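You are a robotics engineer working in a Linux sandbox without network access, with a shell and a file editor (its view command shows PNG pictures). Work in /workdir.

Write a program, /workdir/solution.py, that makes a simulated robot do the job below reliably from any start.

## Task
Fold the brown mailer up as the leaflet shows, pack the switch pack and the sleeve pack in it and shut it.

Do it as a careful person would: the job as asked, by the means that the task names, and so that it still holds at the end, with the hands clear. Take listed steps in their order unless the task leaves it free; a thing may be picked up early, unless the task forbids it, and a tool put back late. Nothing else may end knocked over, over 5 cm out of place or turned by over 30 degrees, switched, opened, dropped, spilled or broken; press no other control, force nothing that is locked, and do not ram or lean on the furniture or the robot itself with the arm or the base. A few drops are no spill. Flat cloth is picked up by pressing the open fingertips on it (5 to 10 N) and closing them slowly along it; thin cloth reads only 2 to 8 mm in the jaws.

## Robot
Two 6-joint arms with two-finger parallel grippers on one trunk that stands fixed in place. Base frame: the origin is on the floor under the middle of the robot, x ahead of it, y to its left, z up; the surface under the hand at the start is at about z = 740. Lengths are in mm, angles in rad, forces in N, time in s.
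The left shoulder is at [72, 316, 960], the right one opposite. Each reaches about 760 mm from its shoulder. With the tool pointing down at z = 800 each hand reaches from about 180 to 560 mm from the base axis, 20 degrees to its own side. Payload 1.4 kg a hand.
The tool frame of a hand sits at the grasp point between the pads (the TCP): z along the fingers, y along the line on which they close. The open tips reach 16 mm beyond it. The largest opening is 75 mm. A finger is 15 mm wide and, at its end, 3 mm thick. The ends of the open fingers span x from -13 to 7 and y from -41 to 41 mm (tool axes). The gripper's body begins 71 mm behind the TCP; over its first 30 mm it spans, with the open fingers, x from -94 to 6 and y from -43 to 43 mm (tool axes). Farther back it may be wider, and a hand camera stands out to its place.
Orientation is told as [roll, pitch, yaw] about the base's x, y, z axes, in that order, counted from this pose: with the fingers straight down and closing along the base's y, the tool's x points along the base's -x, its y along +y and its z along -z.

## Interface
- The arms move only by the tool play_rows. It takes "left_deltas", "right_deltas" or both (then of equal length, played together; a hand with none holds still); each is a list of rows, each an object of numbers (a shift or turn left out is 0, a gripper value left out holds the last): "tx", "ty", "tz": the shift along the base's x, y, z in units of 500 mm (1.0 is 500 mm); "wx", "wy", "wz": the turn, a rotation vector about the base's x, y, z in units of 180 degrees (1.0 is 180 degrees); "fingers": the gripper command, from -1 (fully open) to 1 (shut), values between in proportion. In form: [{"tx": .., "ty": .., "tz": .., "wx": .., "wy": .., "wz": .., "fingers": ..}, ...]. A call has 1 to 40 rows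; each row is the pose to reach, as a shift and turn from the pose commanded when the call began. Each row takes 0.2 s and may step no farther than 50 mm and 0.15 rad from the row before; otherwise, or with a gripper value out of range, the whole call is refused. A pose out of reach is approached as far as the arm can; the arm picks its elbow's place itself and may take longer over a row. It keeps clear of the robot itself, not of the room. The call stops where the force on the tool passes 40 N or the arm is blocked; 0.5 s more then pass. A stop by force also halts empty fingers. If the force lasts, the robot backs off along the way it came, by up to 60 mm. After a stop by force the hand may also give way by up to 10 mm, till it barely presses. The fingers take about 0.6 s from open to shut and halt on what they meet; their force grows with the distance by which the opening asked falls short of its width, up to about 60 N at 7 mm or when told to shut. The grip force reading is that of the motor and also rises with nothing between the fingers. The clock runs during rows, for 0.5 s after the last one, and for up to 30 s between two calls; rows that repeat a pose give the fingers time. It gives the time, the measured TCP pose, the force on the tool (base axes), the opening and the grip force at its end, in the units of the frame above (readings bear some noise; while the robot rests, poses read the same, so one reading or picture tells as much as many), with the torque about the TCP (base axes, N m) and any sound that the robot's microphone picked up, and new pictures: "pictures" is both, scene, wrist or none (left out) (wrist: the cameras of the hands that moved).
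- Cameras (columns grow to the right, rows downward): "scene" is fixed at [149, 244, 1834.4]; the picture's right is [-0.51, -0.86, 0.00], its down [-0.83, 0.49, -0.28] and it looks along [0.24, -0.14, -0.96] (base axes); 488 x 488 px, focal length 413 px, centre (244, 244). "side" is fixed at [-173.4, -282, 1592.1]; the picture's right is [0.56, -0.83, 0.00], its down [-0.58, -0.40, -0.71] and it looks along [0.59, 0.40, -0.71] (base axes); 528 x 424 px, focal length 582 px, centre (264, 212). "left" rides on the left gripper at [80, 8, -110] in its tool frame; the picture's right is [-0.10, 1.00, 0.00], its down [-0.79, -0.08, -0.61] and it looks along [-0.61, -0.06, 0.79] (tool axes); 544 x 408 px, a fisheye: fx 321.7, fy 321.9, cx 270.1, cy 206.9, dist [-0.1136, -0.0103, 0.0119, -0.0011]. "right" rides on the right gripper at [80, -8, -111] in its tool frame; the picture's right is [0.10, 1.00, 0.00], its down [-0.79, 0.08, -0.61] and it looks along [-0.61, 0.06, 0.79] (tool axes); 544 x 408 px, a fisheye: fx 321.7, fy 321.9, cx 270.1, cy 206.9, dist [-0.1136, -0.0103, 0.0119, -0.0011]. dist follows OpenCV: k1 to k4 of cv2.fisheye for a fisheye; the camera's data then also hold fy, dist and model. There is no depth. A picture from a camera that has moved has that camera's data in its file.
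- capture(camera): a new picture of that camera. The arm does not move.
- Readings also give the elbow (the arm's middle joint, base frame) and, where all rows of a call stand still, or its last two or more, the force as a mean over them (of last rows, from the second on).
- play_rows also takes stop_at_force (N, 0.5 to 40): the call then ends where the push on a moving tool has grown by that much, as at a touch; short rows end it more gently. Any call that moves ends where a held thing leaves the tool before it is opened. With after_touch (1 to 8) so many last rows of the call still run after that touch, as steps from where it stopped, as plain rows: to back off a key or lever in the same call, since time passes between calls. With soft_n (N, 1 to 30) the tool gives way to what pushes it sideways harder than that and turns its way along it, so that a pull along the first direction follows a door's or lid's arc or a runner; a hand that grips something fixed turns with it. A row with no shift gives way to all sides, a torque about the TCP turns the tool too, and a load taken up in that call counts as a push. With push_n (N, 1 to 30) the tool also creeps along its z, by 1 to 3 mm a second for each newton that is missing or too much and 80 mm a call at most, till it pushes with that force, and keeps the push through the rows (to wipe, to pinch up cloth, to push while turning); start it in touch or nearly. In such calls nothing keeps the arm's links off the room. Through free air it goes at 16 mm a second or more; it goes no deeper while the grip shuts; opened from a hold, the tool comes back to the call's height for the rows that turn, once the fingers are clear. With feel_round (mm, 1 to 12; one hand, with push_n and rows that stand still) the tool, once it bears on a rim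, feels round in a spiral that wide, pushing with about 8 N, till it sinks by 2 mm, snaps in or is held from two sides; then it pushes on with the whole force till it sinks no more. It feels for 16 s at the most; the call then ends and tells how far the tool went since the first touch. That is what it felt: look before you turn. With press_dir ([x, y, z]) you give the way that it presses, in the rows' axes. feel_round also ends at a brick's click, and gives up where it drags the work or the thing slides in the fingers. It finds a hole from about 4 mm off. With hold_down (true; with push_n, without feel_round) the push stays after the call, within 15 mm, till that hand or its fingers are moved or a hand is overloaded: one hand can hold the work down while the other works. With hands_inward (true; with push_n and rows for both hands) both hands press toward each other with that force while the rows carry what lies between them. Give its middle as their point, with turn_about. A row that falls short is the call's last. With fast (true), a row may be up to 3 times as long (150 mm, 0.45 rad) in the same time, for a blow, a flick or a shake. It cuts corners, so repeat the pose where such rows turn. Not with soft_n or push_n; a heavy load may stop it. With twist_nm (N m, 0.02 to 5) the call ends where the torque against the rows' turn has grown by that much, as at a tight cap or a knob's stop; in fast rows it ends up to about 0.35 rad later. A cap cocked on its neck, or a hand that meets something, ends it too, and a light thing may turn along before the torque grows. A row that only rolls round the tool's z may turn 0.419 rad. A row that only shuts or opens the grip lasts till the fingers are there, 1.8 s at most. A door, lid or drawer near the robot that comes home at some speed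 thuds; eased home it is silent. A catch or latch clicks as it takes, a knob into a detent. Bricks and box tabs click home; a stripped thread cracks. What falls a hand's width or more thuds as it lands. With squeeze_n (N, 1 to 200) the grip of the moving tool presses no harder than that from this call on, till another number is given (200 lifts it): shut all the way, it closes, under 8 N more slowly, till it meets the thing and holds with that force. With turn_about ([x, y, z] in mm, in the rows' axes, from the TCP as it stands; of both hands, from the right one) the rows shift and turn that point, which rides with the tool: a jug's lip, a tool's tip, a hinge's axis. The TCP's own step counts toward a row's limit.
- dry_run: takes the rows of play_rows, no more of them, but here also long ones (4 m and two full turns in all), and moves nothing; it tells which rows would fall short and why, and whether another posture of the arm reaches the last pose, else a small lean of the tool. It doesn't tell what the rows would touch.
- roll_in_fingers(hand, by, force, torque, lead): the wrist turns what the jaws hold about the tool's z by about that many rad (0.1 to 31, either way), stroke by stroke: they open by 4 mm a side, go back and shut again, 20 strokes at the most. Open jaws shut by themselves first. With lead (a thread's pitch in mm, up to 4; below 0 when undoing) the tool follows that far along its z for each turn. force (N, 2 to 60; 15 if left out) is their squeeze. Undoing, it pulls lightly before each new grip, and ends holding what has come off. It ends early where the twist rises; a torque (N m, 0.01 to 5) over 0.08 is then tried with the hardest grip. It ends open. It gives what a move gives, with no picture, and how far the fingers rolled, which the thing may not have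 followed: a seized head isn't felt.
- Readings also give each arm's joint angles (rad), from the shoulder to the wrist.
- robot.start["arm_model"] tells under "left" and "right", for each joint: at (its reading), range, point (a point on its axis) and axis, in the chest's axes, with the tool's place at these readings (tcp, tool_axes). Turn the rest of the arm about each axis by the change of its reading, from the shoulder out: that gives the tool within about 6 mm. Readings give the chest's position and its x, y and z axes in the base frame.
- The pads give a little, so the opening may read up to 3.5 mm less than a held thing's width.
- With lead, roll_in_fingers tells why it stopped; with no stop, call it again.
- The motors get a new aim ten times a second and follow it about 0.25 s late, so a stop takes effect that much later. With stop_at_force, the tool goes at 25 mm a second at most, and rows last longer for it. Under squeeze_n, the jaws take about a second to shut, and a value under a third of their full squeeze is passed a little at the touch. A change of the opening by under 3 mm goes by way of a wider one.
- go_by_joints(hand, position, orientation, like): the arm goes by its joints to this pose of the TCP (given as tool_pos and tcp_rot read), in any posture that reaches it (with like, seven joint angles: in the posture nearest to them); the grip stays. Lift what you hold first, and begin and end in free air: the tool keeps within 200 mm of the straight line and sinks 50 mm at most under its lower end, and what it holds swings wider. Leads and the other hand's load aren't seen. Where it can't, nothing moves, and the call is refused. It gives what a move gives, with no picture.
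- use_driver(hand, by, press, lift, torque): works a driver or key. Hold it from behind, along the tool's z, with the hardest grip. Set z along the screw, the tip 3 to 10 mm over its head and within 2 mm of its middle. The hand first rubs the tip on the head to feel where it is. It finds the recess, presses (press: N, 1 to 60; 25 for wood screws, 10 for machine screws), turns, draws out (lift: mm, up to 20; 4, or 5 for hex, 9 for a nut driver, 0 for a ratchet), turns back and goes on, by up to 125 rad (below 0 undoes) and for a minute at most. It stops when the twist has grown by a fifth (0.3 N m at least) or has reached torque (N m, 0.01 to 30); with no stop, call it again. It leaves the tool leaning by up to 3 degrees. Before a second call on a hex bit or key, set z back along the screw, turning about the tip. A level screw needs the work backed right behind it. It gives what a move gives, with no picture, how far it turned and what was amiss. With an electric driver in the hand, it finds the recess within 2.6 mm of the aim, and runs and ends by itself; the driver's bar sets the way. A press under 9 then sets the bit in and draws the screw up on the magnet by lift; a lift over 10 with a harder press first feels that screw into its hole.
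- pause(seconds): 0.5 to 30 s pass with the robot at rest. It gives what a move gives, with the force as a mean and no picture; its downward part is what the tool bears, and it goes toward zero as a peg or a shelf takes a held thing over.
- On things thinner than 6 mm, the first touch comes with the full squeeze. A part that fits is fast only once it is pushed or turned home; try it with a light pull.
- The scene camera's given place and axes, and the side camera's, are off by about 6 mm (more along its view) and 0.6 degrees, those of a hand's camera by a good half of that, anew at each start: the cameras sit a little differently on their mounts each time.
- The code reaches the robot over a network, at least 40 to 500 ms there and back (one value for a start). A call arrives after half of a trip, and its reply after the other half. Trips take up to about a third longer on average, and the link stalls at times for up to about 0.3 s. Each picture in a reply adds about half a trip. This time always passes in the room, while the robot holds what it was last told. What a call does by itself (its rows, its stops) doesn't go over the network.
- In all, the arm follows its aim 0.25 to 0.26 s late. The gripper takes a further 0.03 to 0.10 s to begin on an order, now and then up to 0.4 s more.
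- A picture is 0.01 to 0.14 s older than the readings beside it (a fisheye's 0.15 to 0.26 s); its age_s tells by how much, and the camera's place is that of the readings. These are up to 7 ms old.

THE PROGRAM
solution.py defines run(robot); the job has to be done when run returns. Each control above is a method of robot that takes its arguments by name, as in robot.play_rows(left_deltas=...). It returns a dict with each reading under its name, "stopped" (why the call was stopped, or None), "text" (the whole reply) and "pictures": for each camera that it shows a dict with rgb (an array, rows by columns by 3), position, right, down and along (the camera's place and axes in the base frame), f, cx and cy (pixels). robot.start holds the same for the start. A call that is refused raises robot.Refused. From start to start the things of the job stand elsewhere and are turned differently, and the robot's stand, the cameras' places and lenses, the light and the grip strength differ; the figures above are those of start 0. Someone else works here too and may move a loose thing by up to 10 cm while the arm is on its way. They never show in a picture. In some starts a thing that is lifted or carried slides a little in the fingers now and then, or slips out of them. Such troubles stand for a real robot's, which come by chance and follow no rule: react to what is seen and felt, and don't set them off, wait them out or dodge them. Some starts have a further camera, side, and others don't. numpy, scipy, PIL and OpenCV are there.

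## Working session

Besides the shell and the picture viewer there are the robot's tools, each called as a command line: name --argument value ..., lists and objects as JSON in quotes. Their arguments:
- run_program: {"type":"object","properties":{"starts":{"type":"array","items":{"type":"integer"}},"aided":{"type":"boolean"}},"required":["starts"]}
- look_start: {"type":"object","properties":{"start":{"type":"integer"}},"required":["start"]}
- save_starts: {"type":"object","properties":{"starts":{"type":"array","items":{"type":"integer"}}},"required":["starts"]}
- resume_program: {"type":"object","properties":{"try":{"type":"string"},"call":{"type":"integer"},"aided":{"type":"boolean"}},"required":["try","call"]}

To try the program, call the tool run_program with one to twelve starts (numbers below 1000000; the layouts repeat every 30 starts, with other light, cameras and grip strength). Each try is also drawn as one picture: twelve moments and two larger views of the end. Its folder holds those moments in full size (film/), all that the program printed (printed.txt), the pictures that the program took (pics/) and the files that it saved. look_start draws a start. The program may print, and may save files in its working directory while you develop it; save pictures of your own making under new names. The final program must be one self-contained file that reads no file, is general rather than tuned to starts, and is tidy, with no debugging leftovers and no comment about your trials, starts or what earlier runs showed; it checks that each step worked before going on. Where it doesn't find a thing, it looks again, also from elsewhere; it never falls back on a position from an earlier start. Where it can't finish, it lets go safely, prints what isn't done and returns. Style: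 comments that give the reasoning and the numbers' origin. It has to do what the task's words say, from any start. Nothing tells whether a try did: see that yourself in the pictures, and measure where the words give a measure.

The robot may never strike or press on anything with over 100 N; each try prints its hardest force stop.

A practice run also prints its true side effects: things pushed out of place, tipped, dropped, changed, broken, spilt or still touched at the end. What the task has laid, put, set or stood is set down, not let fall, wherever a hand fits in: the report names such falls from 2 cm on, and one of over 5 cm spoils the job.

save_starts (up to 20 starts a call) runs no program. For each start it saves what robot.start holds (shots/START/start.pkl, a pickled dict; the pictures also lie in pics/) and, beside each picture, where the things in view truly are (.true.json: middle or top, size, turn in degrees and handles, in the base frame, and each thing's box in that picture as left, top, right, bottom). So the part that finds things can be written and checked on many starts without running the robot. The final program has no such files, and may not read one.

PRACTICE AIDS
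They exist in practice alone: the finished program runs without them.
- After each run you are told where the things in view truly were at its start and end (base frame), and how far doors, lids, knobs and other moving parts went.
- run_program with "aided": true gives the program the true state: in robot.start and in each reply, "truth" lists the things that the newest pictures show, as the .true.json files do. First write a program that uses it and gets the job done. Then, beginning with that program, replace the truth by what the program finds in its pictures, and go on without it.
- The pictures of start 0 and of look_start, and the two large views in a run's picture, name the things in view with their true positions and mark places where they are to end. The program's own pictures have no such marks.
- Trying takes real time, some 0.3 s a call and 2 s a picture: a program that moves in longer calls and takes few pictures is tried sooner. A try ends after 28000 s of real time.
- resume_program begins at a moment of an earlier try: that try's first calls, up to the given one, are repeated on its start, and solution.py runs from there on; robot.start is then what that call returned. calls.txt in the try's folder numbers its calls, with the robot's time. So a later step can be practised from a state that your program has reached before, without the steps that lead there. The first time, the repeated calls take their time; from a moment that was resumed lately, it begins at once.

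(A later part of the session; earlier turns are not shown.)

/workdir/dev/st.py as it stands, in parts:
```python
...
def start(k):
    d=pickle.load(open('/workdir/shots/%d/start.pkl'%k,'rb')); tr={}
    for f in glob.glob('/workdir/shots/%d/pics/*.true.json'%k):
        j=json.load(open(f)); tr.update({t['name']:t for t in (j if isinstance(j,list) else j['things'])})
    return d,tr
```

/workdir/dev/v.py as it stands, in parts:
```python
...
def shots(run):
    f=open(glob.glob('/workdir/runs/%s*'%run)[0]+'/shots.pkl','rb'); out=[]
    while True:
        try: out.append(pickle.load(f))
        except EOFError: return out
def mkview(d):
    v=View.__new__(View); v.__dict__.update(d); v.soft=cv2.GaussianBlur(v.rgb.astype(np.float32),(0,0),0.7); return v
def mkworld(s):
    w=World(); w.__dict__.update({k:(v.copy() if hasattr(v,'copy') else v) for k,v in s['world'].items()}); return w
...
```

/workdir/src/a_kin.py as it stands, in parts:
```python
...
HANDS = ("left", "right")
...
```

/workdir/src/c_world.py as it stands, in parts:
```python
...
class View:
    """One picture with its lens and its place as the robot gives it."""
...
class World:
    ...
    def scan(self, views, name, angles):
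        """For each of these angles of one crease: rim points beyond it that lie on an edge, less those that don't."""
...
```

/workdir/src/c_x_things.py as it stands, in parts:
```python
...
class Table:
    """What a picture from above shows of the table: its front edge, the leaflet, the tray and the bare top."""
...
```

```bash
cd /workdir; cat dev/mk.sh dev/r.sh dev/off.py dev/st.py dev/v.py dev/q2.py; head -30 dev/q.py; ls runs | tail -25; cat src/e_setup.py | head -3; tail -30 solution.py
```

```text
#!/bin/bash
cd /workdir; cat src/*.py dev/dbg.py "$@" > solution.py; python3 -m py_compile solution.py
#!/bin/bash
tail -n ${2:-30} /workdir/runs/$1*/report.txt | sed -E 's/ [a-zA-Z]+=-?[0-2]\.[0-9]//g; s/fear/f/g; s/bear/b/g; s/outer/o/g; s/inner/i/g; s/ top/ t/g; s/wing/w/g; s/, /,/g' | cut -c1-230
"""offline rig from a checkpoint: from off import *; s=load(run,tag)"""
from v import *
exec(open('/workdir/dev/h.py').read())
def load(run,tag,cls=None):
    d=pickle.load(open(glob.glob('/workdir/runs/%s*'%run)[0]+'/ck_%s.pkl'%tag,'rb')); C=cls or Setup
    s=C.__new__(C); s.things={}; s.__dict__.update(d["st"]); s.world=World(); s.world.__dict__.update(d["world"]); s.arms={}
    for h in HANDS:
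        a=Arm.__new__(Arm); a.__dict__.update(d["arms"][h]); a.world=s.world; s.arms[h]=a
    s.left,s.right=s.arms.values(); return s
def teleport(a,T,op=None):
    a.goal=T; a.q=a.world.reading_for(a.hand,a.world.true_joints(a.hand,T),np.zeros(6)); a.told=chain(a.hand,a.q)[-1]
    if op is not None: a.opening=op
from q import *
import pickle,json
def start(k):
    d=pickle.load(open('/workdir/shots/%d/start.pkl'%k,'rb')); tr={}
    for f in glob.glob('/workdir/shots/%d/pics/*.true.json'%k):
        j=json.load(open(f)); tr.update({t['name']:t for t in (j if isinstance(j,list) else j['things'])})
    return d,tr
"""v.py RUN cols scale [crop=x0,y0,x1,y1] [m] tag:cam ...  -> dev/a.png ; m = overlay model"""
import sys,pickle; sys.path.insert(0,'/workdir/dev')
from q import *
def shots(run):
    f=open(glob.glob('/workdir/runs/%s*'%run)[0]+'/shots.pkl','rb'); out=[]
    while True:
        try: out.append(pickle.load(f))
        except EOFError: return out
def mkview(d):
    v=View.__new__(View); v.__dict__.update(d); v.soft=cv2.GaussianBlur(v.rgb.astype(np.float32),(0,0),0.7); return v
def mkworld(s):
    w=World(); w.__dict__.update({k:(v.copy() if hasattr(v,'copy') else v) for k,v in s['world'].items()}); return w
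def paint(v,w,sc,crop=None,model=True,label=""):
    im=cv2.resize(v.rgb[...,::-1],None,fx=sc,fy=sc,interpolation=cv2.INTER_CUBIC if sc>1 else cv2.INTER_AREA)
    if model:
        F=w.panels()
        for n in NAMES:
            o=np.array(PANELS[n][3],float); o=np.concatenate([np.linspace(a,b,6) for a,b in zip(o,np.roll(o,-1,0))])
            cv2.polylines(im,[((v.project(v.T,apply(F[n],np.c_[o,np.zeros(len(o))]))+.5)*sc*8).astype(np.int32)],True,(0,255,255),1,cv2.LINE_AA,3)
    if crop is None and v.name not in HANDS:
        c=v.project(v.T,apply(w.floor(),(0,30,40))); r=210*v.f[0]/np.linalg.norm(v.T[:3,3]-w.floor()[:3,3])
        k=408/(2*r); im=cv2.warpAffine(im,np.array([[k,0,(272-c[0]*k)*sc],[0,k,(204-c[1]*k)*sc]]),(int(544*sc),int(408*sc)),flags=cv2.INTER_CUBIC)
    elif crop: im=im[int(crop[1]*sc):int(crop[3]*sc),int(crop[0]*sc):int(crop[2]*sc)].copy()
    cv2.putText(im,label,(3,12),0,0.45,(255,255,255),1,cv2.LINE_AA); return im
def sheet(ims,cols):
    h,w=max(i.shape[0] for i in ims),max(i.shape[1] for i in ims); S=np.zeros((h*-(-len(ims)//cols),w*cols,3),np.uint8)
    for k,i in enumerate(ims): S[k//cols*h:k//cols*h+i.shape[0],k%cols*w:k%cols*w+i.shape[1]]=i
    cv2.imwrite('/workdir/dev/a.png',S)
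if __name__=="__main__":
    S=shots(sys.argv[1]); crop=None; model=False; ims=[]
    for a in sys.argv[4:]:
        if a=="m": model=not model
        elif a.startswith("crop="): crop=eval(a[5:] or "None")
        else:
            t,c=a.split(":"); s,d=[(s,d) for s in S if t in (s['tag'],str(s['n'])) for d in s['views'] if d['name'].startswith(c)][-1]
            ims.append(paint(mkview(d),mkworld(s),float(sys.argv[3]),crop,model,a))
    sheet(ims,int(sys.argv[2]))
from q import *
BOX=dict(front=87,back=89,fear=90,bear=90,outer=90,top=80,inner=100)
def ori(yaw,lean,spin): return grip_pose(np.zeros(3),yaw,lean,spin)[:3,:3]
def tk(t,lam,phi,flip,u,r,sg=1):
    F=card(**BOX,tuck=t,lid=lam); z=np.array([sg*np.cos(rad(phi)),-np.sin(rad(phi)),0]); O=np.c_[np.cross(Z,z),Z,z]
    if O[1,0]*flip>0: O=O*[-1,-1,1]
    return F["tuck"]@pose(O,np.array([-sg*u,227+r,0])-O@TIP),F
"""offline queries: from q import *"""
import glob
for _f in sorted(glob.glob('/workdir/src/*.py')): exec(open(_f).read())
from scipy.spatial import ConvexHull
np.set_printoptions(precision=2,suppress=True,linewidth=200)
B=pose(None,(415,0,TABLE))
def setB(x,y=0,yaw=0): B[:]=pose(turn(Z,yaw),(x,y,TABLE))
def P(x,y,h,yaw=0,lean=0,spin=0,at=TIP): return B@grip_pose(np.array([x,y,h],float),yaw,lean,spin,np.array(at,float))
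_g=np.stack(np.meshgrid(np.arange(-224,224,2.),np.arange(-118,284,2.)),-1).reshape(-1,2); _l=panel_at(_g)
def card(**ang):
    for k in list(ang):
        if k+"L" in NAMES: ang.setdefault(k+"L",ang[k]); ang.setdefault(k+"R",ang[k])
    return frames(B@pose(turn(Z,-90),(0,0,HALF)),ang)
def sdist(solids,pts):
    return np.array([(pts@(e:=ConvexHull(s).equations)[:,:3].T+e[:,3]).max(1).min() for s in solids])
PART=["f+"]*5+["f-"]*5+["body","wrist","stalk","cam","upper","fore","w1","w2"]
def solids(hand,T,op):
    q=joints_for(hand,T); return list(apply(T,hand_solids(op)))+([] if q is None else arm_solids(chain(hand,q)))
def rm(hand,T):
    q=joints_for(hand,T)
    return -9 if q is None else round(float(min((q-LIMITS[:,0]).min(),(LIMITS[:,1]-q).min())),2)
def _pts(S): return np.concatenate([(s[:,None,None]*t[:,None]+s[None,:,None]*(1-t[:,None])).reshape(-1,3) for s in S for t in [np.linspace(0,.5,6)]])
def clr(hand,T,op=0,lim=15,**ang):
    S=solids(hand,T,op); F=card(**ang); out=["room %s"%rm(hand,T)]
    for i,n in enumerate(NAMES):
        d=sdist(S,apply(F[n],np.c_[_g[_l==i],np.zeros((_l==i).sum())]))-HALF
        if d.min()<lim: out.append("%s:%s%d=%.0f"%(n,PART[d.argmin()],d.argmin()%5,d.min()))
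    z=np.array([s[:,2].min()-TABLE for s in S]); z[[0,5]]=99
    if z.min()<lim: out.append("table:%s=%.0f"%(PART[z.argmin()],z.min()))
    p=_pts(S[:14]+S[16:]); d=np.maximum(p[:,0]-160,np.maximum(830-p[:,2],p[:,2]-900)).min()
046_start26
047_start26
048_start26
049_start26
050_start26
051_start26
052_start26
053_start26
054_start26
055_start26
056_start26
057_start26
058_start26
059_start26
060_start26
061_start26
062_start26
063_start26
064_start26
065_start26
066_start26
067_start26
068_start26
069_start26
070_start26


class Setup(Rig):
    def K(l,F=5,fx=0):
        t=np.interp(l,(0,22),(38,58)); d=H(l,t,22,0); return dict(to=shift(d["to"],fb(s,4*np.cos(rad(t)),0,4*np.sin(rad(t)))),force=fb(s,fx,0,-F))
    if stage==0:
        l0=w["lid"]+w["back"]-91
        s.travel(a,shift(K(l0)["to"],fb(s,12,0,12)),0)
        s.move(a,K(l0,0),K(5,2,-.7),K(15,4,-1),K(25,5,-1),speed=40); b("l25"); w["back"]=91
        s.move(a,*[K(l,5,-.5) for l in (35,45,55)],speed=40); b("l55")
        s.move(a,*[K(l,6) for l in (65,75,84)],speed=40); b("l84"); s.wait(30)
        s.move(a,*[K(l,f) for l,f in ((75,3),(62,1),(50,0),(40,0))],speed=60); s.move(a,shift(a.goal,0,0,30)); b("rest")
        s.travel(a,shift(W(48,62,op=70)["to"],0,0,50),70); w.loosen(6,tuck=5); relook(s,3,lid=(48,8)); print("seen",w["x"],w["lid"],w["tuck"],w["back"]); s.check("l52")
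    if stage<=1:
        l,t=w["lid"],w["tuck"]; O=ori(90,42,0); S=lambda x,h:put(s,(x+45,45,h),O,56); watch(s,a,60)
        s.travel(o,S(85,20),56); s.move(o,S(72,7),speed=50); s.settle(o); s.move(o,S(65,5),S(65,0),dict(force=(0,0,-7)),speed=30); b("stop")
        V=lambda l,t,f=(0,0,0),tilt=45,r=37:W(l,t,op=60,tilt=tilt,hold="B",rB=r,force=f)
        s.travel(a,V(l,t-25)["to"],60); s.settle(a,within=2)
        s.move(a,*[V(l-(k-t)/15,k,((k-t)/35,0,0)) for k in np.linspace(t,118,7)],speed=40); b("t115")
        s.check("t115")
    U=lambda l,t,f,**k:W(l,t,hold="B",rA=38,rB=36,force=f,**k)
    if stage<=1.5:
        s.move(a,U(50,116,(1.5,0,0),op=56),U(51,114,(1,0,0)),dict(rows=2),speed=40); b("clamp")
        s.move(a,U(60,114,(.5,0,-1)),U(69,114,(.5,0,-2)),speed=40); b("l68"); s.check("l68")
    s.move(a,W(70,100,rA=38,op=52,tilt=18,force=(0,0,-2)),W(76,100,rA=38,op=56,tilt=8,force=(0,0,-3)),speed=40); b("l70"); s.move(o,dict(force=(0,0,0)),shift(o.goal,fb(s,15,-40,25))); watch(s,o)
    s.move(a,W(84,100,rA=38,op=56,tilt=-6,force=(0,0,-7)),W(92,100,rA=38,op=56,tilt=-10,force=(0,0,-12)),dict(rows=2,force=fb(s,0,0,-12)),speed=40); b("l90"); s.check("l90")
    s.move(a,dict(force=(0,0,0)),shift(a.goal,0,0,70),speed=40); b("free")
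QUIET=True
def run(robot):
    s,tag=begin(robot,Setup); L,R=s.left,s.right; w=s.world
    if tag=="seated":
        w.expect(wingL=(79,3)); side_hold(s,R); wing(s,L,30); side_off(s,R); watch(s,R); side_hold(s,L); wing(s,R,30); side_off(s,L); watch(s,L); relook(s,2); s.check("w2")
    shut(s,L,{"l52":1,"t115":1.5,"l68":2}.get(tag,0))
```

```bash
cd /workdir; ls runs/053_start26 runs/060_start26; for r in 052 053 054 060 063; do echo == $r; bash dev/r.sh $r 100 | cut -c1-190 | grep -v '^$' | head -24; done | head -110
```

```text
runs/053_start26:
calls.txt
ck_front.pkl
ck_front1.pkl
film
film.png
joints.txt
pics
printed.txt
report.txt
shots.pkl
solution.py

runs/060_start26:
calls.txt
ck_box.pkl
ck_ear.pkl
ck_side1.pkl
film
film.png
joints.txt
pics
printed.txt
report.txt
shots.pkl
solution.py
== 052
50 t83 look 0.99 0.96 | 403.8 31.2 -67.7  || M=(404,38,742,-67,0)
57 t93 look 0.98 0.94 | 401.1 29.9 -50.3  || M=(401,37,742,-50,0)
61 t100 look 0.89 | 401.5 29.7 -50.3  || M=(401,37,742,-50,0)
64 t113 pry  | 401.5 29.7 -50.3  || M=(401,37,742,-50,0) bL=10
66 t115 off  | 401.5 29.7 -50.3  || M=(401,37,742,-50,0) bL=10
68 t122 pry  | 401.5 29.7 -50.3  || M=(401,37,743,-50,1) bL=86
70 t123 off  | 401.5 29.7 -50.3  || M=(401,37,742,-50,0) bL=42
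72 t123 look 0.83 | 401.4 31.2 -50.5 bL=43 || M=(401,37,742,-50,0) bL=42
75 t130 in  | 401.4 31.2 -50.5 bL=43 || M=(401,37,742,-50,0) bL=42
81 t140 back45  | 401.4 31.2 -50.5 bL=43 || M=(384,35,741,-73,0) back=38 bL=25 lid=-3.2 wL=-3.9
84 t143 back92  | 401.4 31.2 -50.5 bL=43 || M=(383,36,743,-74,1) back=85 lid=-9 wL=-15
87 t147 back150  | 401.4 31.2 -50.5 bL=43 || M=(377,32,741,-82,0) back=143 bL=-16 lid=-9 wL=-30
94 t206 look 0.89 0.70 | 396.6 36.8 -81.4 back=82 bL=7 || M=(396,43,742,-81,0) back=83 bL=5 wL=-17
CHECKPOINT back call 95
102 t219 look 0.60 0.82 | 437.8 9.4 -70.7 back=82 bL=7 || M=(437,16,742,-70,0) bL=5 bR=-8 wL=-17
106 t225 look 0.82 | 438.1 9.3 -70.7 back=80 bL=7 || M=(437,16,742,-70,0) bL=5 bR=-8 wL=-17
109 t235 pry  | 438.1 9.3 -70.7 back=80 bL=7 || M=(437,16,742,-70,0) bL=5 bR=-8 fR=78 wL=-17
111 t236 off  | 438.1 9.3 -70.7 back=80 bL=7 || M=(437,16,742,-70,0) bL=5 bR=-8 fR=38 wL=-17
113 t236 look 0.82 | 438.2 9.2 -70.7 back=79 fR=38 bL=7 || M=(437,16,742,-70,0) bL=5 bR=-8 fR=38 wL=-17
116 t244 in  | 438.2 9.2 -70.7 back=79 fR=38 bL=7 || M=(437,16,742,-70,0) bL=5 bR=-8 fR=38 wL=-17
122 t253 front45  | 438.2 9.2 -70.7 back=79 fR=38 bL=7 || M=(428,21,741,-81,0) back=80 bR=-8 fR=40 front=40 wL=-16
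125 t256 front92  | 438.2 9.2 -70.7 back=79 fR=38 bL=7 || M=(428,21,742,-82,0) back=80 bR=-8 fR=-3.7 front=89 wL=-16
== 053
102 t219 look 0.69 0.85 | 437.5 9.3 -70.7 back=82 bR=-10 bL=7 wL=-21 || M=(437,16,741,-70,0) bL=5 bR=-8 wL=-17
106 t224 look 0.89 | 437.8 9.2 -70.7 back=80 bR=-10 bL=7 wL=-21 || M=(437,16,742,-70,0) bL=5 bR=-8 wL=-17
109 t234 pry  | 437.8 9.2 -70.7 back=80 bR=-10 bL=7 wL=-21 || M=(437,17,742,-70,0) bL=5 bR=-8 fR=78 wL=-17
111 t235 off  | 437.8 9.2 -70.7 back=80 bR=-10 bL=7 wL=-21 || M=(437,17,742,-70,0) bL=5 bR=-8 fR=38 wL=-17
113 t235 look 0.89 | 438.0 9.0 -70.7 back=80 fR=38 bR=-10 bL=7 wL=-20 || M=(437,17,742,-70,0) bL=5 bR=-8 fR=38 wL=-17
117 t244 in  | 438.0 9.0 -70.7 back=80 fR=38 bR=-10 bL=7 wL=-20 || M=(438,16,742,-70,0) bL=5 bR=-8 fR=38 wL=-17
123 t257 front105  | 438.0 9.0 -70.7 back=80 fR=38 bR=-10 bL=7 wL=-20 || M=(438,13,744,-81,2) back=80 bR=-8 fR=-8 front=103 wL=-16
128 t263 look 0.99 0.75 | 430.5 3.8 -82.2 front=53 back=79 fR=15 bR=-9 bL=7 wL=-17 || M=(429,11,741,-82,0) bR=-8 fR=16 front=52 wL=-16
CHECKPOINT front1 call 129
134 t279 look 0.72 | 430.5 3.9 -82.4 front=53 back=79 fR=15 bR=-9 bL=7 wL=-17 || M=(429,11,742,-82,0) back=79 bR=-8 fR=16 front=52 wL=-16
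137 t284 in  | 430.5 3.9 -82.4 front=53 back=79 fR=15 bR=-9 bL=7 wL=-17 || M=(429,11,742,-82,0) bL=5 bR=-8 fR=16 front=52
141 t293 front150  | 430.5 3.9 -82.4 front=53 back=79 fR=15 bR=-9 bL=7 wL=-17 || M=(430,10,742,-82,1) bL=5 bR=-8 fL=-19 fR=-14 front=145 wL=-16
148 t351 look 0.95 0.63 | 430.6 4.1 -82.5 front=89 back=79 fR=15 bR=-9 fL=-7 bL=6 wL=-16 || M=(430,11,742,-82,0) bL=5 bR=-8 fL=-7 fR=-4.5 wL=-16
CHECKPOINT front call 149
152 t366 bL  | 430.6 4.1 -82.5 front=89 back=79 fR=15 bR=-9 fL=-7 bL=6 wL=-16 || M=(430,11,742,-82,0) back=75 bL=122 bR=-8 fL=-7 fR=-4.4 front=88 wL=-16
157 t401 fL  | 430.6 4.1 -82.5 front=89 back=79 fR=15 bR=-9 fL=-7 bL=80 wL=-16 || M=(431,11,742,-82,0) bL=74 bR=-8 fR=-4.4 front=100
161 t424 look 0.51 | 431.7 4.8 -83.3 front=89 back=74 fR=15 bR=-8 fL=80 bL=72 wL=-16 || M=(436,12,742,-84,0) bL=74 bR=-8 fL=6 fR=-4.4 front=96
== 054
157 t368 look 0.96 0.91 | 403.3 2.8 -89.0 front=87 back=79 fR=-4 bR=-8 fL=-7 bL=6 wL=-17 || M=(402,9,742,-89,0) bL=5 bR=-8 fL=-7 fR=-4.4 wL=-16
162 t378 look 0.79 | 403.3 2.0 -89.0 front=86 back=79 fR=-4 bR=-8 fL=-7 bL=6 wL=-17 || M=(402,9,742,-89,0) back=78 bR=-8 fL=-7 fR=-4.4 front=87
CHECKPOINT e0 call 163
166 t390 bL  | 403.3 2.0 -89.0 front=86 back=79 fR=-4 bR=-8 fL=-7 bL=6 wL=-17 || M=(402,9,742,-89,0) back=72 bL=136 bR=-8 fL=-7 fR=-4.4 front=87 wL=-16
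171 t414 fL  | 403.3 2.0 -89.0 front=86 back=79 fR=-4 bR=-8 fL=-7 bL=80 wL=-17 || M=(408,8,742,-90,0) back=73 bL=82 bR=-8 fR=-4.1 front=124
176 t436 look 0.77 | 408.2 1.4 -91.0 front=86 back=73 fR=-4 bR=-8 fL=80 bL=76 wL=-17 || M=(409,8,742,-91,0) back=73 bR=-8 fL=4.5 fR=-4.1 front=88
182 t459 bR  | 408.2 1.4 -91.0 front=86 back=73 fR=-4 bR=-8 fL=80 bL=76 wL=-17 || M=(409,8,741,-91,0) back=73 bL=81 bR=148 fL=4.5 fR=-4.1 front=88
187 t484 fR  | 408.2 1.4 -91.0 front=86 back=73 fR=-4 bR=80 fL=80 bL=76 wL=-17 || M=(409,8,741,-91,0) back=73 bL=81 bR=89 fL=4.5 fR=153 front=79
192 t505 look 0.81 | 409.8 2.1 -90.9 front=86 back=73 fR=81 bR=87 fL=80 bL=76 wL=-17 || M=(409,8,741,-91,0) back=73 bL=81 bR=89 fL=4.4 fR=92 front=78 wL=-16
CHECKPOINT ears call 193
196 t516 pry  | 409.8 2.1 -90.9 front=86 back=73 fR=81 bR=87 fL=80 bL=76 wL=-17 || M=(409,8,741,-91,0) back=72 bL=81 bR=89 fL=4.4 fR=92 front=78 iR=19 tR=49
198 t518 off  | 409.8 2.1 -90.9 front=86 back=73 fR=81 bR=87 fL=80 bL=76 wL=-17 || M=(409,8,741,-91,0) back=72 bL=81 bR=89 fL=4.4 fR=92 front=78 iR=5 tR=21
200 t518 look 0.67 | 410.2 1.8 -90.7 front=84 back=71 fR=83 bR=87 tR=23 fL=80 bL=76 wL=-17 || M=(409,8,741,-91,0) back=72 bL=81 bR=89 fL=4.4 fR=92 front=78 iR=5 tR=21
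CHECKPOINT pried call 201
== 060
228 t569 nearR  | 423.9 -0.1 -82.1 front=87 back=90 fR=83 bR=87 tR=23 fL=3 bL=74 wL=-17 || M=(424,5,741,-81,0) back=90 bL=72 fL=4.3 fR=90 front=88 iR=59 oR=89 tR=98 wL=-16
231 t572 pinchR  | 423.9 -0.1 -82.1 front=87 back=90 fR=83 bR=87 tR=23 fL=3 bL=74 wL=-17 || M=(425,8,742,-81,0) back=90 bL=72 fL=4.3 fR=90 front=86 iR=111 oR=90 tR=69 wL=-16
234 t574 pushR  | 423.9 -0.1 -82.1 front=87 back=90 fR=83 bR=87 tR=23 fL=3 bL=74 wL=-17 || M=(425,8,741,-81,0) back=90 bL=72 fL=4.3 fR=90 front=86 iR=103 oR=90 tR=77 wL=-16
237 t577 hardR  | 423.9 -0.1 -82.1 front=87 back=90 fR=83 bR=87 tR=23 fL=3 bL=74 wL=-17 || M=(425,8,741,-81,0) back=90 bL=72 fL=4.3 fR=90 front=86 iR=102 oR=90 tR=78 wL=-16
241 t584 look 0.72 | 425.8 0.8 -81.6 front=86 back=90 fR=90 bR=89 oR=90 tR=82 iR=98 fL=3 bL=74 wL=-17 || M=(425,8,742,-81,0) back=90 fL=4.3 fR=90 front=86 iR=102 oR=90 tR=78 wL=-16
244 t587 look 0.76 | 401.6 -0.2 -90.7 front=86 back=90 fR=90 bR=89 oR=90 tR=82 iR=98 fL=3 bL=73 wL=-17 || M=(400,7,742,-90,0) back=90 fL=4.3 fR=90 front=86 iR=102 oR=90 tR=78 wL=-16
CHECKPOINT side1 call 245
248 t598 fL  | 401.6 -0.2 -90.7 front=86 back=90 fR=90 bR=89 oR=90 tR=82 iR=98 fL=3 bL=73 wL=-17 || M=(401,6,742,-91,0) back=90 bL=73 fL=155 fR=90 front=86 iR=102 oR=90 tR=78
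253 t613 look 0.73 | 401.6 -0.5 -91.5 front=87 back=90 fR=90 bR=89 oR=90 tR=82 iR=98 fL=80 bL=73 wL=-16 || M=(401,6,742,-91,0) back=90 fL=92 fR=90 front=86 iR=102 oR=90 tR=78 wL=-16
CHECKPOINT ear call 254
257 t625 pry  | 401.6 -0.5 -91.5 front=87 back=90 fR=90 bR=89 oR=90 tR=82 iR=98 fL=80 bL=73 wL=-16 || M=(400,3,742,-92,0) bL=73 bR=90 fL=92 fR=90 front=86 iL=15 iR=101 oL=6 oR=90 tL=28 tR=79
259 t626 off  | 401.6 -0.5 -91.5 front=87 back=90 fR=90 bR=89 oR=90 tR=82 iR=98 fL=80 bL=73 wL=-16 || M=(400,3,741,-92,0) bL=73 bR=90 fL=92 fR=90 front=86 iR=102 oR=90 tL=8 tR=79 wL=-16
261 t626 look 0.92 | 400.9 -1.1 -91.6 front=87 back=90 fR=90 bR=89 oR=91 tR=82 iR=98 fL=80 bL=73 wL=-16 tL=10 iL=2 || M=(400,3,741,-92,0) bL=73 bR=90 fL=92 fR=90 front=86 iR=102 oR=90 tL=8 t
268 t641 downL  | 400.9 -1.1 -91.6 front=87 back=90 fR=90 bR=89 oR=91 tR=82 iR=98 fL=80 bL=73 wL=-16 tL=10 iL=2 || M=(401,1,741,-92,0) back=89 bL=114 bR=90 fL=95 fR=90 front=86 iL=61 iR=101 
271 t643 nearL  | 400.9 -1.1 -91.6 front=87 back=90 fR=90 bR=89 oR=91 tR=82 iR=98 fL=80 bL=73 wL=-16 tL=10 iL=2 || M=(401,1,741,-92,0) back=89 bL=89 fL=89 fR=90 front=86 iL=72 iR=101 oL=89 o
274 t646 pinchL  | 400.9 -1.1 -91.6 front=87 back=90 fR=90 bR=89 oR=91 tR=82 iR=98 fL=80 bL=73 wL=-16 tL=10 iL=2 || M=(401,2,741,-92,0) back=89 bL=90 fL=90 fR=90 front=86 iL=111 iR=102 oL=90
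277 t649 pushL  | 400.9 -1.1 -91.6 front=87 back=90 fR=90 bR=89 oR=91 tR=82 iR=98 fL=80 bL=73 wL=-16 tL=10 iL=2 || M=(401,2,741,-92,0) back=89 bL=90 fL=90 fR=90 front=86 iL=103 iR=102 oL=90 
280 t651 hardL  | 400.9 -1.1 -91.6 front=87 back=90 fR=90 bR=89 oR=91 tR=82 iR=98 fL=80 bL=73 wL=-16 tL=10 iL=2 || M=(401,2,741,-92,0) back=89 bL=90 fL=90 fR=90 front=86 iL=103 iR=102 oL=90 
286 t665 look 0.72 | 401.1 -4.0 -92.6 front=86 back=89 fR=90 bR=89 oR=91 tR=82 iR=98 fL=89 bL=89 wL=-17 oL=90 tL=82 iL=98 || M=(401,2,741,-92,0) bL=90 fL=90 fR=90 front=86 iL=102 iR=100 oL=9
CHECKPOINT box call 287
== 063
296 t694 look 0.77 | 400.3 4.2 -137.8 front=87 back=89 fR=89 bR=89 oR=90 tR=86 iR=101 fL=89 bL=89 wL=-17 oL=90 tL=82 iL=98 || M=(401,10,741,-138,0) back=89 fR=90 front=86 iL=101 iR=100 oR=90
306 t715 put  | 400.3 4.2 -137.8 front=87 back=89 fR=89 bR=89 oR=90 tR=86 iR=101 fL=89 bL=89 wL=-17 oL=90 tL=82 iL=98 || M=(401,10,741,-138,0) back=89 fR=90 front=86 iL=101 iR=100 oL=90 oR=9
309 t719 left  | 400.3 4.2 -137.8 front=87 back=89 fR=89 bR=89 oR=90 tR=86 iR=101 fL=89 bL=89 wL=-17 oL=90 tL=82 iL=98 || M=(401,10,741,-138,0) back=89 fL=90 fR=90 front=86 iL=101 iR=100 oL=
CHECKPOINT p1 call 311
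319 t755 look 0.70 | 402.5 -1.3 -43.3 front=88 back=89 fR=89 bR=89 oR=90 tR=86 iR=101 fL=89 bL=89 wL=-17 oL=90 tL=82 iL=98 || M=(403,6,741,-43,0) back=89 bR=90 fL=90 front=86 iL=101 oL=90 tL
333 t783 put  | 402.5 -1.3 -43.3 front=88 back=89 fR=89 bR=89 oR=90 tR=86 iR=101 fL=89 bL=89 wL=-17 oL=90 tL=82 iL=98 || M=(403,6,741,-43,0) back=89 bR=90 fL=90 fR=90 front=86 iL=101 iR=100 
336 t787 left  | 402.5 -1.3 -43.3 front=88 back=89 fR=89 bR=89 oR=90 tR=86 iR=101 fL=89 bL=89 wL=-17 oL=90 tL=82 iL=98 || M=(403,6,741,-43,0) back=89 bL=90 fL=90 fR=90 front=86 iL=101 iR=100
343 t811 look 0.76 | 410.2 -13.7 -102.0 front=87 back=89 fR=89 bR=89 oR=90 tR=86 iR=101 fL=89 bL=89 wL=-17 oL=90 tL=83 iL=98 || M=(410,-6,741,-102,0) back=89 bR=90 fL=90 fR=90 front=86 iL=10
CHECKPOINT p2 call 344
349 t828 tuck  | 410.2 -13.7 -102.0 front=87 back=89 fR=89 bR=89 oR=90 tR=86 iR=101 fL=89 bL=89 wL=-17 oL=90 tL=83 iL=98 || M=(410,-6,741,-102,0) back=83 bR=90 fR=90 front=86 iR=100 lid=-12 
354 t874 rest  | 410.2 -13.7 -102.0 front=87 back=89 fR=89 bR=89 oR=90 tR=86 iR=101 fL=89 bL=89 wL=-17 oL=90 tL=83 iL=98 || M=(411,-6,741,-102,0) back=84 bR=90 fR=90 front=86 iL=101 iR=100 o
356 t874 look 0.75 | 410.6 -12.6 -101.9 front=86 back=86 tuck=63 fR=89 bR=89 oR=90 tR=86 iR=101 fL=89 bL=89 wL=-17 oL=90 tL=83 iL=98 || M=(411,-6,741,-102,0) back=84 bR=90 fR=90 front=86 iR=
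361 t889 wL  | 395.0 0.0 -90.0 front=86 back=86 tuck=63 fR=89 bR=89 oR=90 tR=86 iR=101 fL=89 bL=89 wL=-17 oL=90 tL=83 iL=98 || M=(393,5,742,-89,0) bL=90 bR=90 fR=90 front=86 iL=101 iR=100 oL
364 t917 rest  | 395.0 0.0 -90.0 front=86 back=86 tuck=63 fR=89 bR=89 oR=90 tR=86 iR=101 fL=89 bL=89 wL=-17 oL=90 tL=83 iL=98 || M=(394,4,741,-90,0) bL=90 bR=90 fL=90 fR=90 front=86 iL=101 i
367 t921 look 0.75 | 394.7 -2.6 -89.9 front=87 back=86 tuck=63 fR=89 bR=89 oR=90 tR=86 iR=101 fL=89 bL=89 wL=86 oL=90 tL=84 iL=98 || M=(394,4,741,-90,0) back=86 bR=90 fR=90 front=86 iL=101 i
375 t949 wR  | 394.7 -2.6 -89.9 front=87 back=86 tuck=63 fR=89 bR=89 oR=90 tR=86 iR=101 fL=89 bL=89 wL=86 oL=90 tL=84 iL=98 || M=(394,6,742,-90,0) bL=90 bR=90 fL=90 front=86 iL=101 iR=99 lid
378 t978 rest  | 394.7 -2.6 -89.9 front=87 back=86 tuck=63 fR=89 bR=89 oR=90 tR=86 iR=101 fL=89 bL=89 wL=86 oL=90 tL=84 iL=98 || M=(395,7,742,-90,0) bL=90 bR=90 fL=90 front=86 iL=102 iR=99 o
381 t982 look 0.77 | 395.2 -0.3 -89.9 front=87 back=87 lid=-3 tuck=62 fR=89 bR=89 wR=88 oR=90 tR=86 iR=101 fL=89 bL=89 wL=86 oL=90 tL=84 iL=98 || M=(395,7,742,-90,0) back=86 bL=90 fL=90 fR=9
385 t990 look 0.75 | 395.3 -0.4 -90.1 front=86 back=87 lid=-3 tuck=62 fR=89 bR=89 wR=88 oR=90 tR=86 iR=101 fL=89 bL=89 wL=86 oL=90 tL=85 iL=101 || M=(395,7,741,-90,0) bL=90 bR=90 fL=90 fR=90
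CHECKPOINT ws call 386
```

View /workdir/start0/pics/000_scene.png

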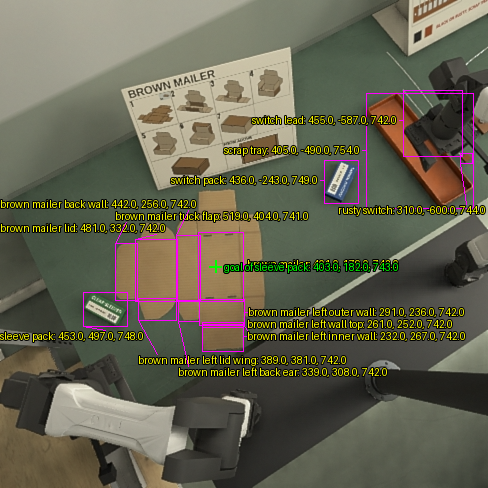

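```bash
cd /workdir; for r in 027 052 053 054 060 063; do echo "== $r"; sed -n '/^def run(robot)/,$p' runs/${r}_start26/solution.py | cut -c1-330; done; cat runs/070_start26/printed.txt | tail -8 | cut -c1-220
```

```text
== 027
def run(robot):
    s,tag=begin(robot,Setup)
    L,R=s.left,s.right; w=s.world
    G=pose(None,(415,0,TABLE))
    for k in range(2):
        B=bench(s); down={}; go={}
        for a in (L,R):
            g=SIGN[a.hand]; p=apply(B,(0,g*110,3)); d=(apply(G,(0,g*110,3))-p)/0.55
            T=grip_pose(p+Z,-g*45,20,g*45); F=3.8*unit(d)-5*Z
            down[a]=a.swing(shift(T,0,0,20),0); go[a]=(T,d,F)
        s.play(down)
        s.play({a:a.line(dict(to=T,speed=35),dict(force=-5*Z),dict(force=F),dict(to=shift(T,d),force=F,rows=10),dict(force=F,rows=2),dict(force=-3*Z,rows=2),speed=200) for a,(T,d,F) in go.items()})
        print([(ii(d),ii(a.tip()-apply(T,TIP))) for a,(T,d,F) in go.items()])
        s.play({a:a.line(shift(a.goal,0,0,60),speed=150) for a in (L,R)})
        w.expect(x=(415,12),y=(0,12),yaw=(-90,5))
        s.report("look",s.look("scene",rounds=10),s.look("left","right",rounds=10))
    s.check("placed")
    hold=lambda h: on(s,82,-30,h,60,30,30,75)
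    E=lambda y,h=0,lean=62: on(s,82,y,h,-90,lean,90,40)
    def A(a,r=52.3,F=5,T=0.3):
        c,n=np.cos(rad(a)),np.sin(rad(a))
        return dict(to=E(91+r*c,r*n),force=fb(s,0,-F*c-T*n,-F*n+T*c),rows=1)
    s.play({R:R.swing(hold(25),75),L:L.swing(E(152,25),40)})
    s.play({R:R.line(hold(3),dict(force=(0,0,-14)),speed=35),L:L.line(E(152),dict(force=fb(s,0,0.5,-1)),speed=40)}); show(s,"low","left")
    s.check("ear")
    s.move(L,dict(to=E(143),force=fb(s,0,-1,-1.2),speed=12),dict(A(0,T=-1.2),rows=2)); show(s,"push","left")
    for a in (10,20,30,36):
        s.move(L,A(a-10),A(a-5),A(a)); show(s,"a%d"%a,"left")
    s.move(L,A(36,F=0,T=0),A(36,r=68,F=0,T=0)); show(s,"off","left")
    s.check("off")
== 052
def run(robot):
    s,tag=begin(robot,Setup)
    L,R=s.left,s.right; w=s.world
    if tag=="placed":
        drag(s,405,25,18,ratio=.6); drag(s,400,30,35,ratio=.6)
        flap_hold(s,R,18); relook(s,2)
        pry(s,L,"bearL",82,90,-90,52.3,90,76); relook(s,1,bearL=(40,8))
        wall(s,L,"back",36,1,120,(56,25,0,-23),(405,35,15)); s.check("back"); tag="back"
    if tag=="back":
        drag(s,430,15,18); flap_hold(s,L,18); relook(s,2)
        pry(s,R,"fearR",-82,-90,90,52.3,-90,72); relook(s,1,fearR=(38,8))
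        wall(s,R,"front",40,-1,112,(42,40,-3,-22),(415,10,8)); s.check("front"); tag="front"
    if tag=="front":
        drag(s,420,10,0)
        flap_hold(s,R,14); relook(s,2); ears(s,L)
        flap_hold(s,L,14); off(s,R); ears(s,R); s.check("ears"); tag="ears"
    if tag=="ears":
        flap(s,R); floor_hold(s,R); off(s,L); flap(s,L); s.check("flaps")
QUIET=True
== 053
def run(robot):
    s,tag=begin(robot,Setup)
    L,R=s.left,s.right; w=s.world
    if tag=="back":
        w.expect(wingL=(-17,3),bearR=(-8,3))
        drag(s,430,15,18); flap_hold(s,L,18); relook(s,2)
        pry(s,R,"fearR",-82,-90,90,52.3,-90,72); relook(s,1,fearR=(38,8))
        wall(s,R,"front",40,-1,112,(42,35,0,-22),105,(435,0,6)); s.check("front1"); tag="front1"
    if tag=="front1":
        flap_hold(s,R,16); relook(s,2)
        wall(s,L,"front",36,1,120,(10,8,0,-22),150,wait=50); s.check("front"); tag="front"
    if tag=="front":
        ears(s,L)
        flap_hold(s,L,14); off(s,R); ears(s,R); s.check("ears"); tag="ears"
    if tag=="ears":
        flap(s,R); floor_hold(s,R); off(s,L); flap(s,L); s.check("flaps")
== 054
def run(robot):
    s,tag=begin(robot,Setup)
    L,R=s.left,s.right; w=s.world
    if tag=="front":
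        w.expect(fearR=(-4,3)); off(s,R); drag(s,400,5,0); flap_hold(s,R,14); watch(s,L); relook(s,2); s.check("e0"); tag="e0"
    if tag=="e0":
        ears(s,L)
        floor_hold(s,L); off(s,R); ears(s,R); s.check("ears"); tag="ears"
    if tag=="ears":
        pry(s,R,"topR",0,-157.6,90,63,-90,72); relook(s,1,topR=(22,5),innerR=(1,2),outerR=(0,2)); s.check("pried")
== 060
def run(robot):
    s,tag=begin(robot,Setup); L,R=s.left,s.right; w=s.world
    if tag=="downR":
        latch(s,R); w.expect(outerR=(90,1),topR=(82,2),innerR=(98,2),fearR=(89.5,.3),bearR=(89.5,.3))
        s.move(L,dict(force=(0,0,0)),dict(open=24,rows=3),shift(L.goal,fb(s,-45,0,40)),speed=60); watch(s,L); relook(s,2)
        D=pose(None,(400,0,TABLE))@inv(bench(s)); s.move(R,dict(force=(0,0,-1)),dict(to=D@R.goal,force=(0,0,-1)),dict(force=(0,0,-8)),speed=40); w.expect(x=(400,4),y=(0,4),yaw=(-90,2)); relook(s,1); s.check("side1"); tag="side1"
    if tag=="side1":
        ears(s,L,10,"f"); s.check("ear"); tag="ear"
        assert s.last["fearL"]>60
    if tag=="ear":
        pry(s,L,"topL",0,157.6,-90,63,90,72); relook(s,1,topL=(22,5),innerL=(4,2),outerL=(0,2)); roll(s,L); latch(s,L)
        w.expect(outerL=(90,1),topL=(82,2),innerL=(98,2),fearL=(89.5,.3),bearL=(89.5,.3))
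        for a in (L,R): s.move(a,dict(force=(0,0,0)),dict(open=28,rows=3),shift(a.goal,fb(s,-25,0,70)),speed=60); watch(s,a)
        relook(s,2); s.check("box")
== 063
def run(robot):
    s,tag=begin(robot,Setup); L,R=s.left,s.right; w=s.world
    if tag=="box":
        side_hold(s,L); away(s,R); slide(s,L,400,0,-48); side_off(s,L); away(s,L); watch(s,R); relook(s,1,cams=("right","scene"))
        pack(s,R,(404,-323),-107,54); away(s,R); s.check("p1"); tag="p1"
    if tag=="p1":
        side_hold(s,R); slide(s,R,400,0,48); side_off(s,R); away(s,R); watch(s,L); relook(s,1,cams=("left","scene"))
        pack(s,L,(565,371),3,46); away(s,L); side_hold(s,R); slide(s,R,408,-15,-12,12); watch(s,L); w.loosen(0,lid=2); relook(s,1); s.check("p2"); tag="p2"
    if tag=="p2":
        tuck(s,L); slide(s,R,395,0,0); wing(s,L); side_hold(s,L); side_off(s,R); wing(s,R); side_off(s,L); watch(s,L); relook(s,1); s.check("wings")
resumed /workdir/runs/066_start26/ck_l52.pkl mismatch 0.3
stop (-70,203,150) lid=52.4 tuck=51.9 wingL=88.8 wingR=92.9 front=86.0 back=91.3 M=(397, 8, 741, -90, 0); (3,4,0) 60.1 False
t115 (-24,7,118) lid=52.5 tuck=112.1 wingL=88.8 wingR=92.9 front=86.0 back=91.2 M=(397, 8, 741, -90, 0); (-4,2,-2) 60.3 False
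clamp (-25,4,104) lid=52.0 tuck=111.4 wingL=88.8 wingR=None front=86.0 back=91.2 M=(397, 9, 741, -90, 0); (-1,-1,1) 44.2 False
l68 (-35,5,74) lid=73.3 tuck=107.7 wingL=88.8 wingR=None front=86.0 back=91.2 M=(397, 9, 741, -90, 0); (-3,0,-3) 44.2 False
l70 (-40,9,74) lid=79.3 tuck=96.1 wingL=88.8 wingR=None front=83.9 back=91.2 M=(394, 10, 741, -90, 0); (4,4,-3) 56.3 False
l90 (-40,10,69) lid=91.2 tuck=88.2 wingL=89.0 wingR=None front=83.9 back=91.2 M=(394, 10, 741, -90, 0); (5,5,3) 55.5 False
free (-41,8,133) lid=91.2 tuck=88.3 wingL=89.0 wingR=None front=83.9 back=91.2 M=(394, 10, 741, -90, 0); (4,3,-4) 56.1 False
```

```bash
cd /workdir/dev; python3 - <<'E'
from st import *
for k in range(30):
    d,t=start(k); m=t['brown mailer']
    f=lambda n:"(%4d,%4d,%4d)"%(*t[n]['centre'][:2],t[n]['yaw']) if n in t else "      -         "
    v=View('scene',d['pictures']['scene']); T=Table(v); L=T.leaflet; foot=L[L[:,2]<741]
    a,b=foot[0],foot[-8]
    print(k,f('brown mailer'),f('switch pack'),f('sleeve pack'),f('scrap tray'),'edge',T.edge,'ends',T.ends,'foot',a[:2].round(),b[:2].round(),'side' in d['pictures'])
print(sorted(t))
E
```

```text
0 ( 401, 179, -28) ( 436,-243, 123) ( 453, 497,-148) ( 405,-490, -90) edge 180.0 ends [-680.  605.] foot [ 583. -203.] [687. 214.] True
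1 ( 538,  83,  60) ( 524,-172,-156) ( 467, 415,-149) ( 505,-440, -90) edge 260.0 ends [-750.  650.] foot [ 743. -149.] [766. 277.] True
2 ( 422,  13, -83) ( 360,-340,-102) ( 382, 327,-140)       -          edge 280.0 ends [-465.  575.] foot [ 768. -237.] [730. 193.] True
3 ( 389,  71, -83) ( 399,-279, -32) ( 617, 483,-118)       -          edge 280.0 ends [-675.  620.] foot [ 771. -154.] [718. 277.] True
4 ( 432,  13,-140) ( 452,-385,-118) ( 316, 304, 176)       -          edge 230.0 ends [-720. -210.] foot [ 652. -367.] [712.  59.] True
5 ( 339, 155, 155) ( 345,-269,  38) ( 466, 333,-130) ( 405,-590, -90) edge 195.0 ends [-520.  515.] foot [ 693. -122.] [673. 155.] True
6 ( 483,  35, -38) ( 423,-254,  81) ( 446, 407, -13)       -          edge 220.0 ends [-530. -105.] foot [ 683. -299.] [705. 132.] True
7 ( 353, -45,-119) ( 373,-377, -31) ( 332, 332, -18)       -          edge 175.0 ends [-750.  545.] foot [ 652. -131.] [637. 299.] True
8 ( 454, -96, -45) ( 377,-462, 162) ( 627, 268,  15)       -          edge 290.0 ends [-750.  465.] foot [ 795. -290.] [795. 135.] True
9 ( 428,  -3, -19) ( 414,-225, 155) ( 356, 388,-178)       -          edge 335.0 ends [-480.  560.] foot [ 727. -229.] [764. 197.] True
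10 ( 368,  95,-111) ( 349,-347, 149) ( 510, 352,-170)       -          edge 220.0 ends [-525.  510.] foot [ 677. -159.] [714. 267.] True
11 ( 424,  -9, -51) ( 539,-273, -59) ( 487, 331,-177)       -          edge 220.0 ends [-475.  575.] foot [ 707. -179.] [737. 252.] True
12 ( 356, 150, -47) ( 352,-152, -17) ( 304, 571,-170)       -          edge 190.0 ends [-475.  660.] foot [ 615. -178.] [653. 252.] True
13 ( 459,  46,-137) ( 384,-263,-144) ( 370, 447, 133)       -          edge 580.0 ends [ 65. 550.] foot [ 755. -260.] [755. 180.] True
14 ( 363, -32,-120) ( 531,-328,  23) ( 558, 260,  81) ( 455,-540, -90) edge 240.0 ends [-525.  555.] foot [ 723. -184.] [663. 242.] True
15 ( 374, 162, -12) ( 363,-107,  11) ( 271, 523,-152)       -          edge 415.0 ends [-385.  655.] foot [ 691. -168.] [646. 262.] True
16 ( 485,  55,  30) ( 375,-273, -75) ( 466, 409,-170)       -          edge 290.0 ends [-475.  565.] foot [ 788. -107.] [751. 323.] True
17 ( 481, -46, -48) ( 397,-300,  62) ( 501, 337,  -2)       -          edge 455.0 ends [-465.  -30.] foot [786. -70.] [669. 338.] True
18 ( 418, -23, -71) ( 401,-322, 151) ( 480, 284, -64) ( 505,-590, -90) edge 275.0 ends [-750.  480.] foot [ 785. -229.] [725. 197.] True
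19 ( 545,  37,  54) ( 554,-392, -56) ( 435, 346,  82) ( 505,-590, -90) edge 230.0 ends [-595.  505.] foot [ 800. -170.] [792. 265.] True
20 ( 412, -38, -31) ( 489,-235,  -5) ( 613, 317, 130) ( 505,-540, -90) edge 280.0 ends [-750.  580.] foot [ 702. -210.] [785. 215.] True
21 ( 490, -59,-108) ( 483,-373, -85) ( 468, 338, -67) ( 555,-590, -90) edge 320.0 ends [-750. -155.] foot [ 786. -144.] [809. 281.] True
22 ( 402,  77,-117) ( 409,-253, -41) ( 383, 360, 119)       -          edge 455.0 ends [-505.  315.] foot [ 716. -103.] [672. 323.] True
23 ( 432,  86, -97) ( 485,-244,-151) ( 484, 394, 137) ( 505,-540, -90) edge 280.0 ends [-750.  565.] foot [ 745. -210.] [745. 215.] True
24 ( 462, -12,  -2) ( 407,-201, 161) ( 545, 431,  41) ( 505,-490, -90) edge 290.0 ends [-750.  605.] foot [788. -69.] [729. 352.] True
25 ( 421,  47, -69) ( 523,-206,-146) ( 354, 451, 163) ( 455,-490, -90) edge 235.0 ends [-725.  620.] foot [ 734. -169.] [749. 266.] True
26 ( 392,  27, -76) ( 404,-317,-107) ( 565, 377,   3)       -          edge 285.0 ends [-535.  505.] foot [ 726. -317.] [785. 109.] True
27 ( 428,  16, -82) ( 496,-431,-174) ( 553, 394,  31)       -          edge 275.0 ends [-750.  505.] foot [ 732. -304.] [770. 122.] True
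28 ( 381, 109,-104) ( 457,-226, 153) ( 547, 391, -72) ( 455,-490, -90) edge 240.0 ends [-715.  615.] foot [751. -97.] [655. 320.] True
29 ( 354,  57, -83) ( 412,-296,-151) ( 442, 360, -74)       -          edge 345.0 ends [-485.  550.] foot [ 673. -242.] [726. 189.] True
['brown mailer', 'brown mailer back wall', 'brown mailer front wall', 'brown mailer inside', 'brown mailer left back ear', 'brown mailer left front ear', 'brown mailer left inner wall', 'brown mailer left lid wing', 'brown mailer left outer wall', 'brown mailer left wall top', 'brown mailer right front ear', 'brown mailer right inner wall', 'brown mailer right outer wall', 'brown mailer right wall top', 'sleeve pack', 'switch pack']
```

```bash
cd /workdir/dev; python3 - <<'E'
from v import *
import time
for run in ("052","053","054","060","063","066"):
    tr={}
    for s in shots(run):
        tr.update(s['truth'])
        if s['tag']!='look': continue
        w=mkworld(s); vs=[mkview(d) for d in s['views'] if d['name'] in HANDS][-2:]
        out=[]; t0=time.time()
        for n in ("front","back","fearL","fearR","bearL","bearR","topL","topR","wingL","wingR","tuck","lid"):
            if n[:3] in("fea","bea","top") and w["outer"+n[-1]]>45: continue
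            A=np.arange(-30,131,3.); sc=w.scan(vs,n,A); b=A[sc.argmax()]; t=tr.get(n,w[n]); cur=w.scan(vs,n,[w[n]])[0]
            if abs(b-t)>7 or abs(w[n]-t)>7: out.append("%s t%d w%d(%d) s%d(%d)"%(n,t,w[n],cur,b,sc.max()))
        print(run,s['n'],len(vs),"; ".join(out))
print(time.time()-t0)
E
```

```text
052 50 2 
052 57 2 
052 61 2 
052 72 2 fearL t0 w0(0) s-30(0)
052 94 2 bearR t1 w0(20) s-15(24); wingL t-16 w0(-13) s-18(29)
052 102 2 back t83 w82(15) s75(50); bearR t-8 w0(0) s-9(0); wingL t-16 w0(-25) s-24(15); wingR t0 w0(0) s78(2); tuck t0 w0(0) s-30(0); lid t-1 w0(-22) s-27(17)
052 106 2 back t83 w80(5) s75(15); bearR t-8 w0(-9) s-6(5); wingL t-16 w0(-13) s-18(9); tuck t0 w0(0) s-30(0); lid t-1 w0(-8) s15(1)
052 113 2 back t83 w78(13) s72(26); bearR t-8 w0(-11) s-6(7); wingL t-16 w0(-3) s-15(31); tuck t0 w0(0) s117(4); lid t-1 w0(0) s-9(9)
053 102 2 wingL t-16 w-20(15) s-24(17); wingR t0 w0(0) s78(3); tuck t0 w0(0) s-30(0)
053 106 2 tuck t0 w0(0) s-30(0)
053 113 2 tuck t0 w0(0) s123(3)
053 128 2 tuck t0 w0(-13) s105(-8)
053 134 2 fearR t15 w15(4) s129(6); tuck t0 w0(-14) s99(-2)
053 148 2 front t144 w88(20) s90(22); fearR t-4 w15(0) s45(3); wingL t-16 w-16(-17) s30(3)
053 161 2 front t95 w88(-14) s72(-8); fearL t6 w80(-15) s12(1); fearR t-4 w15(0) s54(4); bearL t73 w72(24) s63(32); topL t0 w0(-11) s15(-9)
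054 157 2 bearR t-7 w-8(18) s-15(19); wingL t-16 w-16(0) s-30(0); wingR t0 w0(0) s-24(0); tuck t0 w0(0) s-30(0); lid t0 w0(0) s-12(0)
054 162 2 wingL t-16 w-16(12) s-6(14); wingR t0 w0(-5) s126(3); tuck t0 w0(-10) s111(1)
054 176 2 front t87 w85(3) s66(11); fearL t4 w79(-21) s0(25); tuck t0 w0(-9) s111(-4)
054 192 2 front t77 w85(-28) s75(35); fearL t4 w79(-7) s-3(15); fearR t92 w80(-1) s-6(14)
054 200 2 fearL t4 w79(-4) s-9(6); fearR t92 w82(2) s-3(19); wingR t0 w0(0) s-30(0); tuck t0 w0(0) s-30(0)
060 241 2 bearL t72 w73(20) s27(24); tuck t0 w0(-20) s96(5)
060 244 2 bearL t72 w73(17) s33(23); wingR t-1 w0(9) s6(10); tuck t0 w0(-15) s111(-8)
060 253 2 fearL t92 w80(6) s99(13); bearL t72 w72(17) s36(23); tuck t0 w0(-19) s93(0)
060 261 2 fearL t92 w80(1) s-3(14)
060 286 2 
063 296 1 wingL t-16 w-16(13) s-9(15)
063 319 1 wingL t-16 w-16(3) s-24(13); tuck t0 w0(-25) s129(0); lid t0 w0(-15) s123(3)
063 343 2 front t86 w86(31) s105(30); wingR t-1 w0(4) s9(8)
063 356 2 tuck t60 w62(-3) s75(14)
063 367 2 wingR t-1 w0(-3) s-30(0); tuck t60 w62(-11) s93(3)
063 381 2 wingL t85 w86(13) s102(15)
063 385 2 
066 460 2 wingL t88 w89(0) s0(20); wingR t92 w93(6) s33(8)
0.5965545177459717
```

```bash
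cd /workdir/dev; python3 v.py 054 2 0.9 192:left 192:right 176:left 176:right
```

```text
(no output)
```

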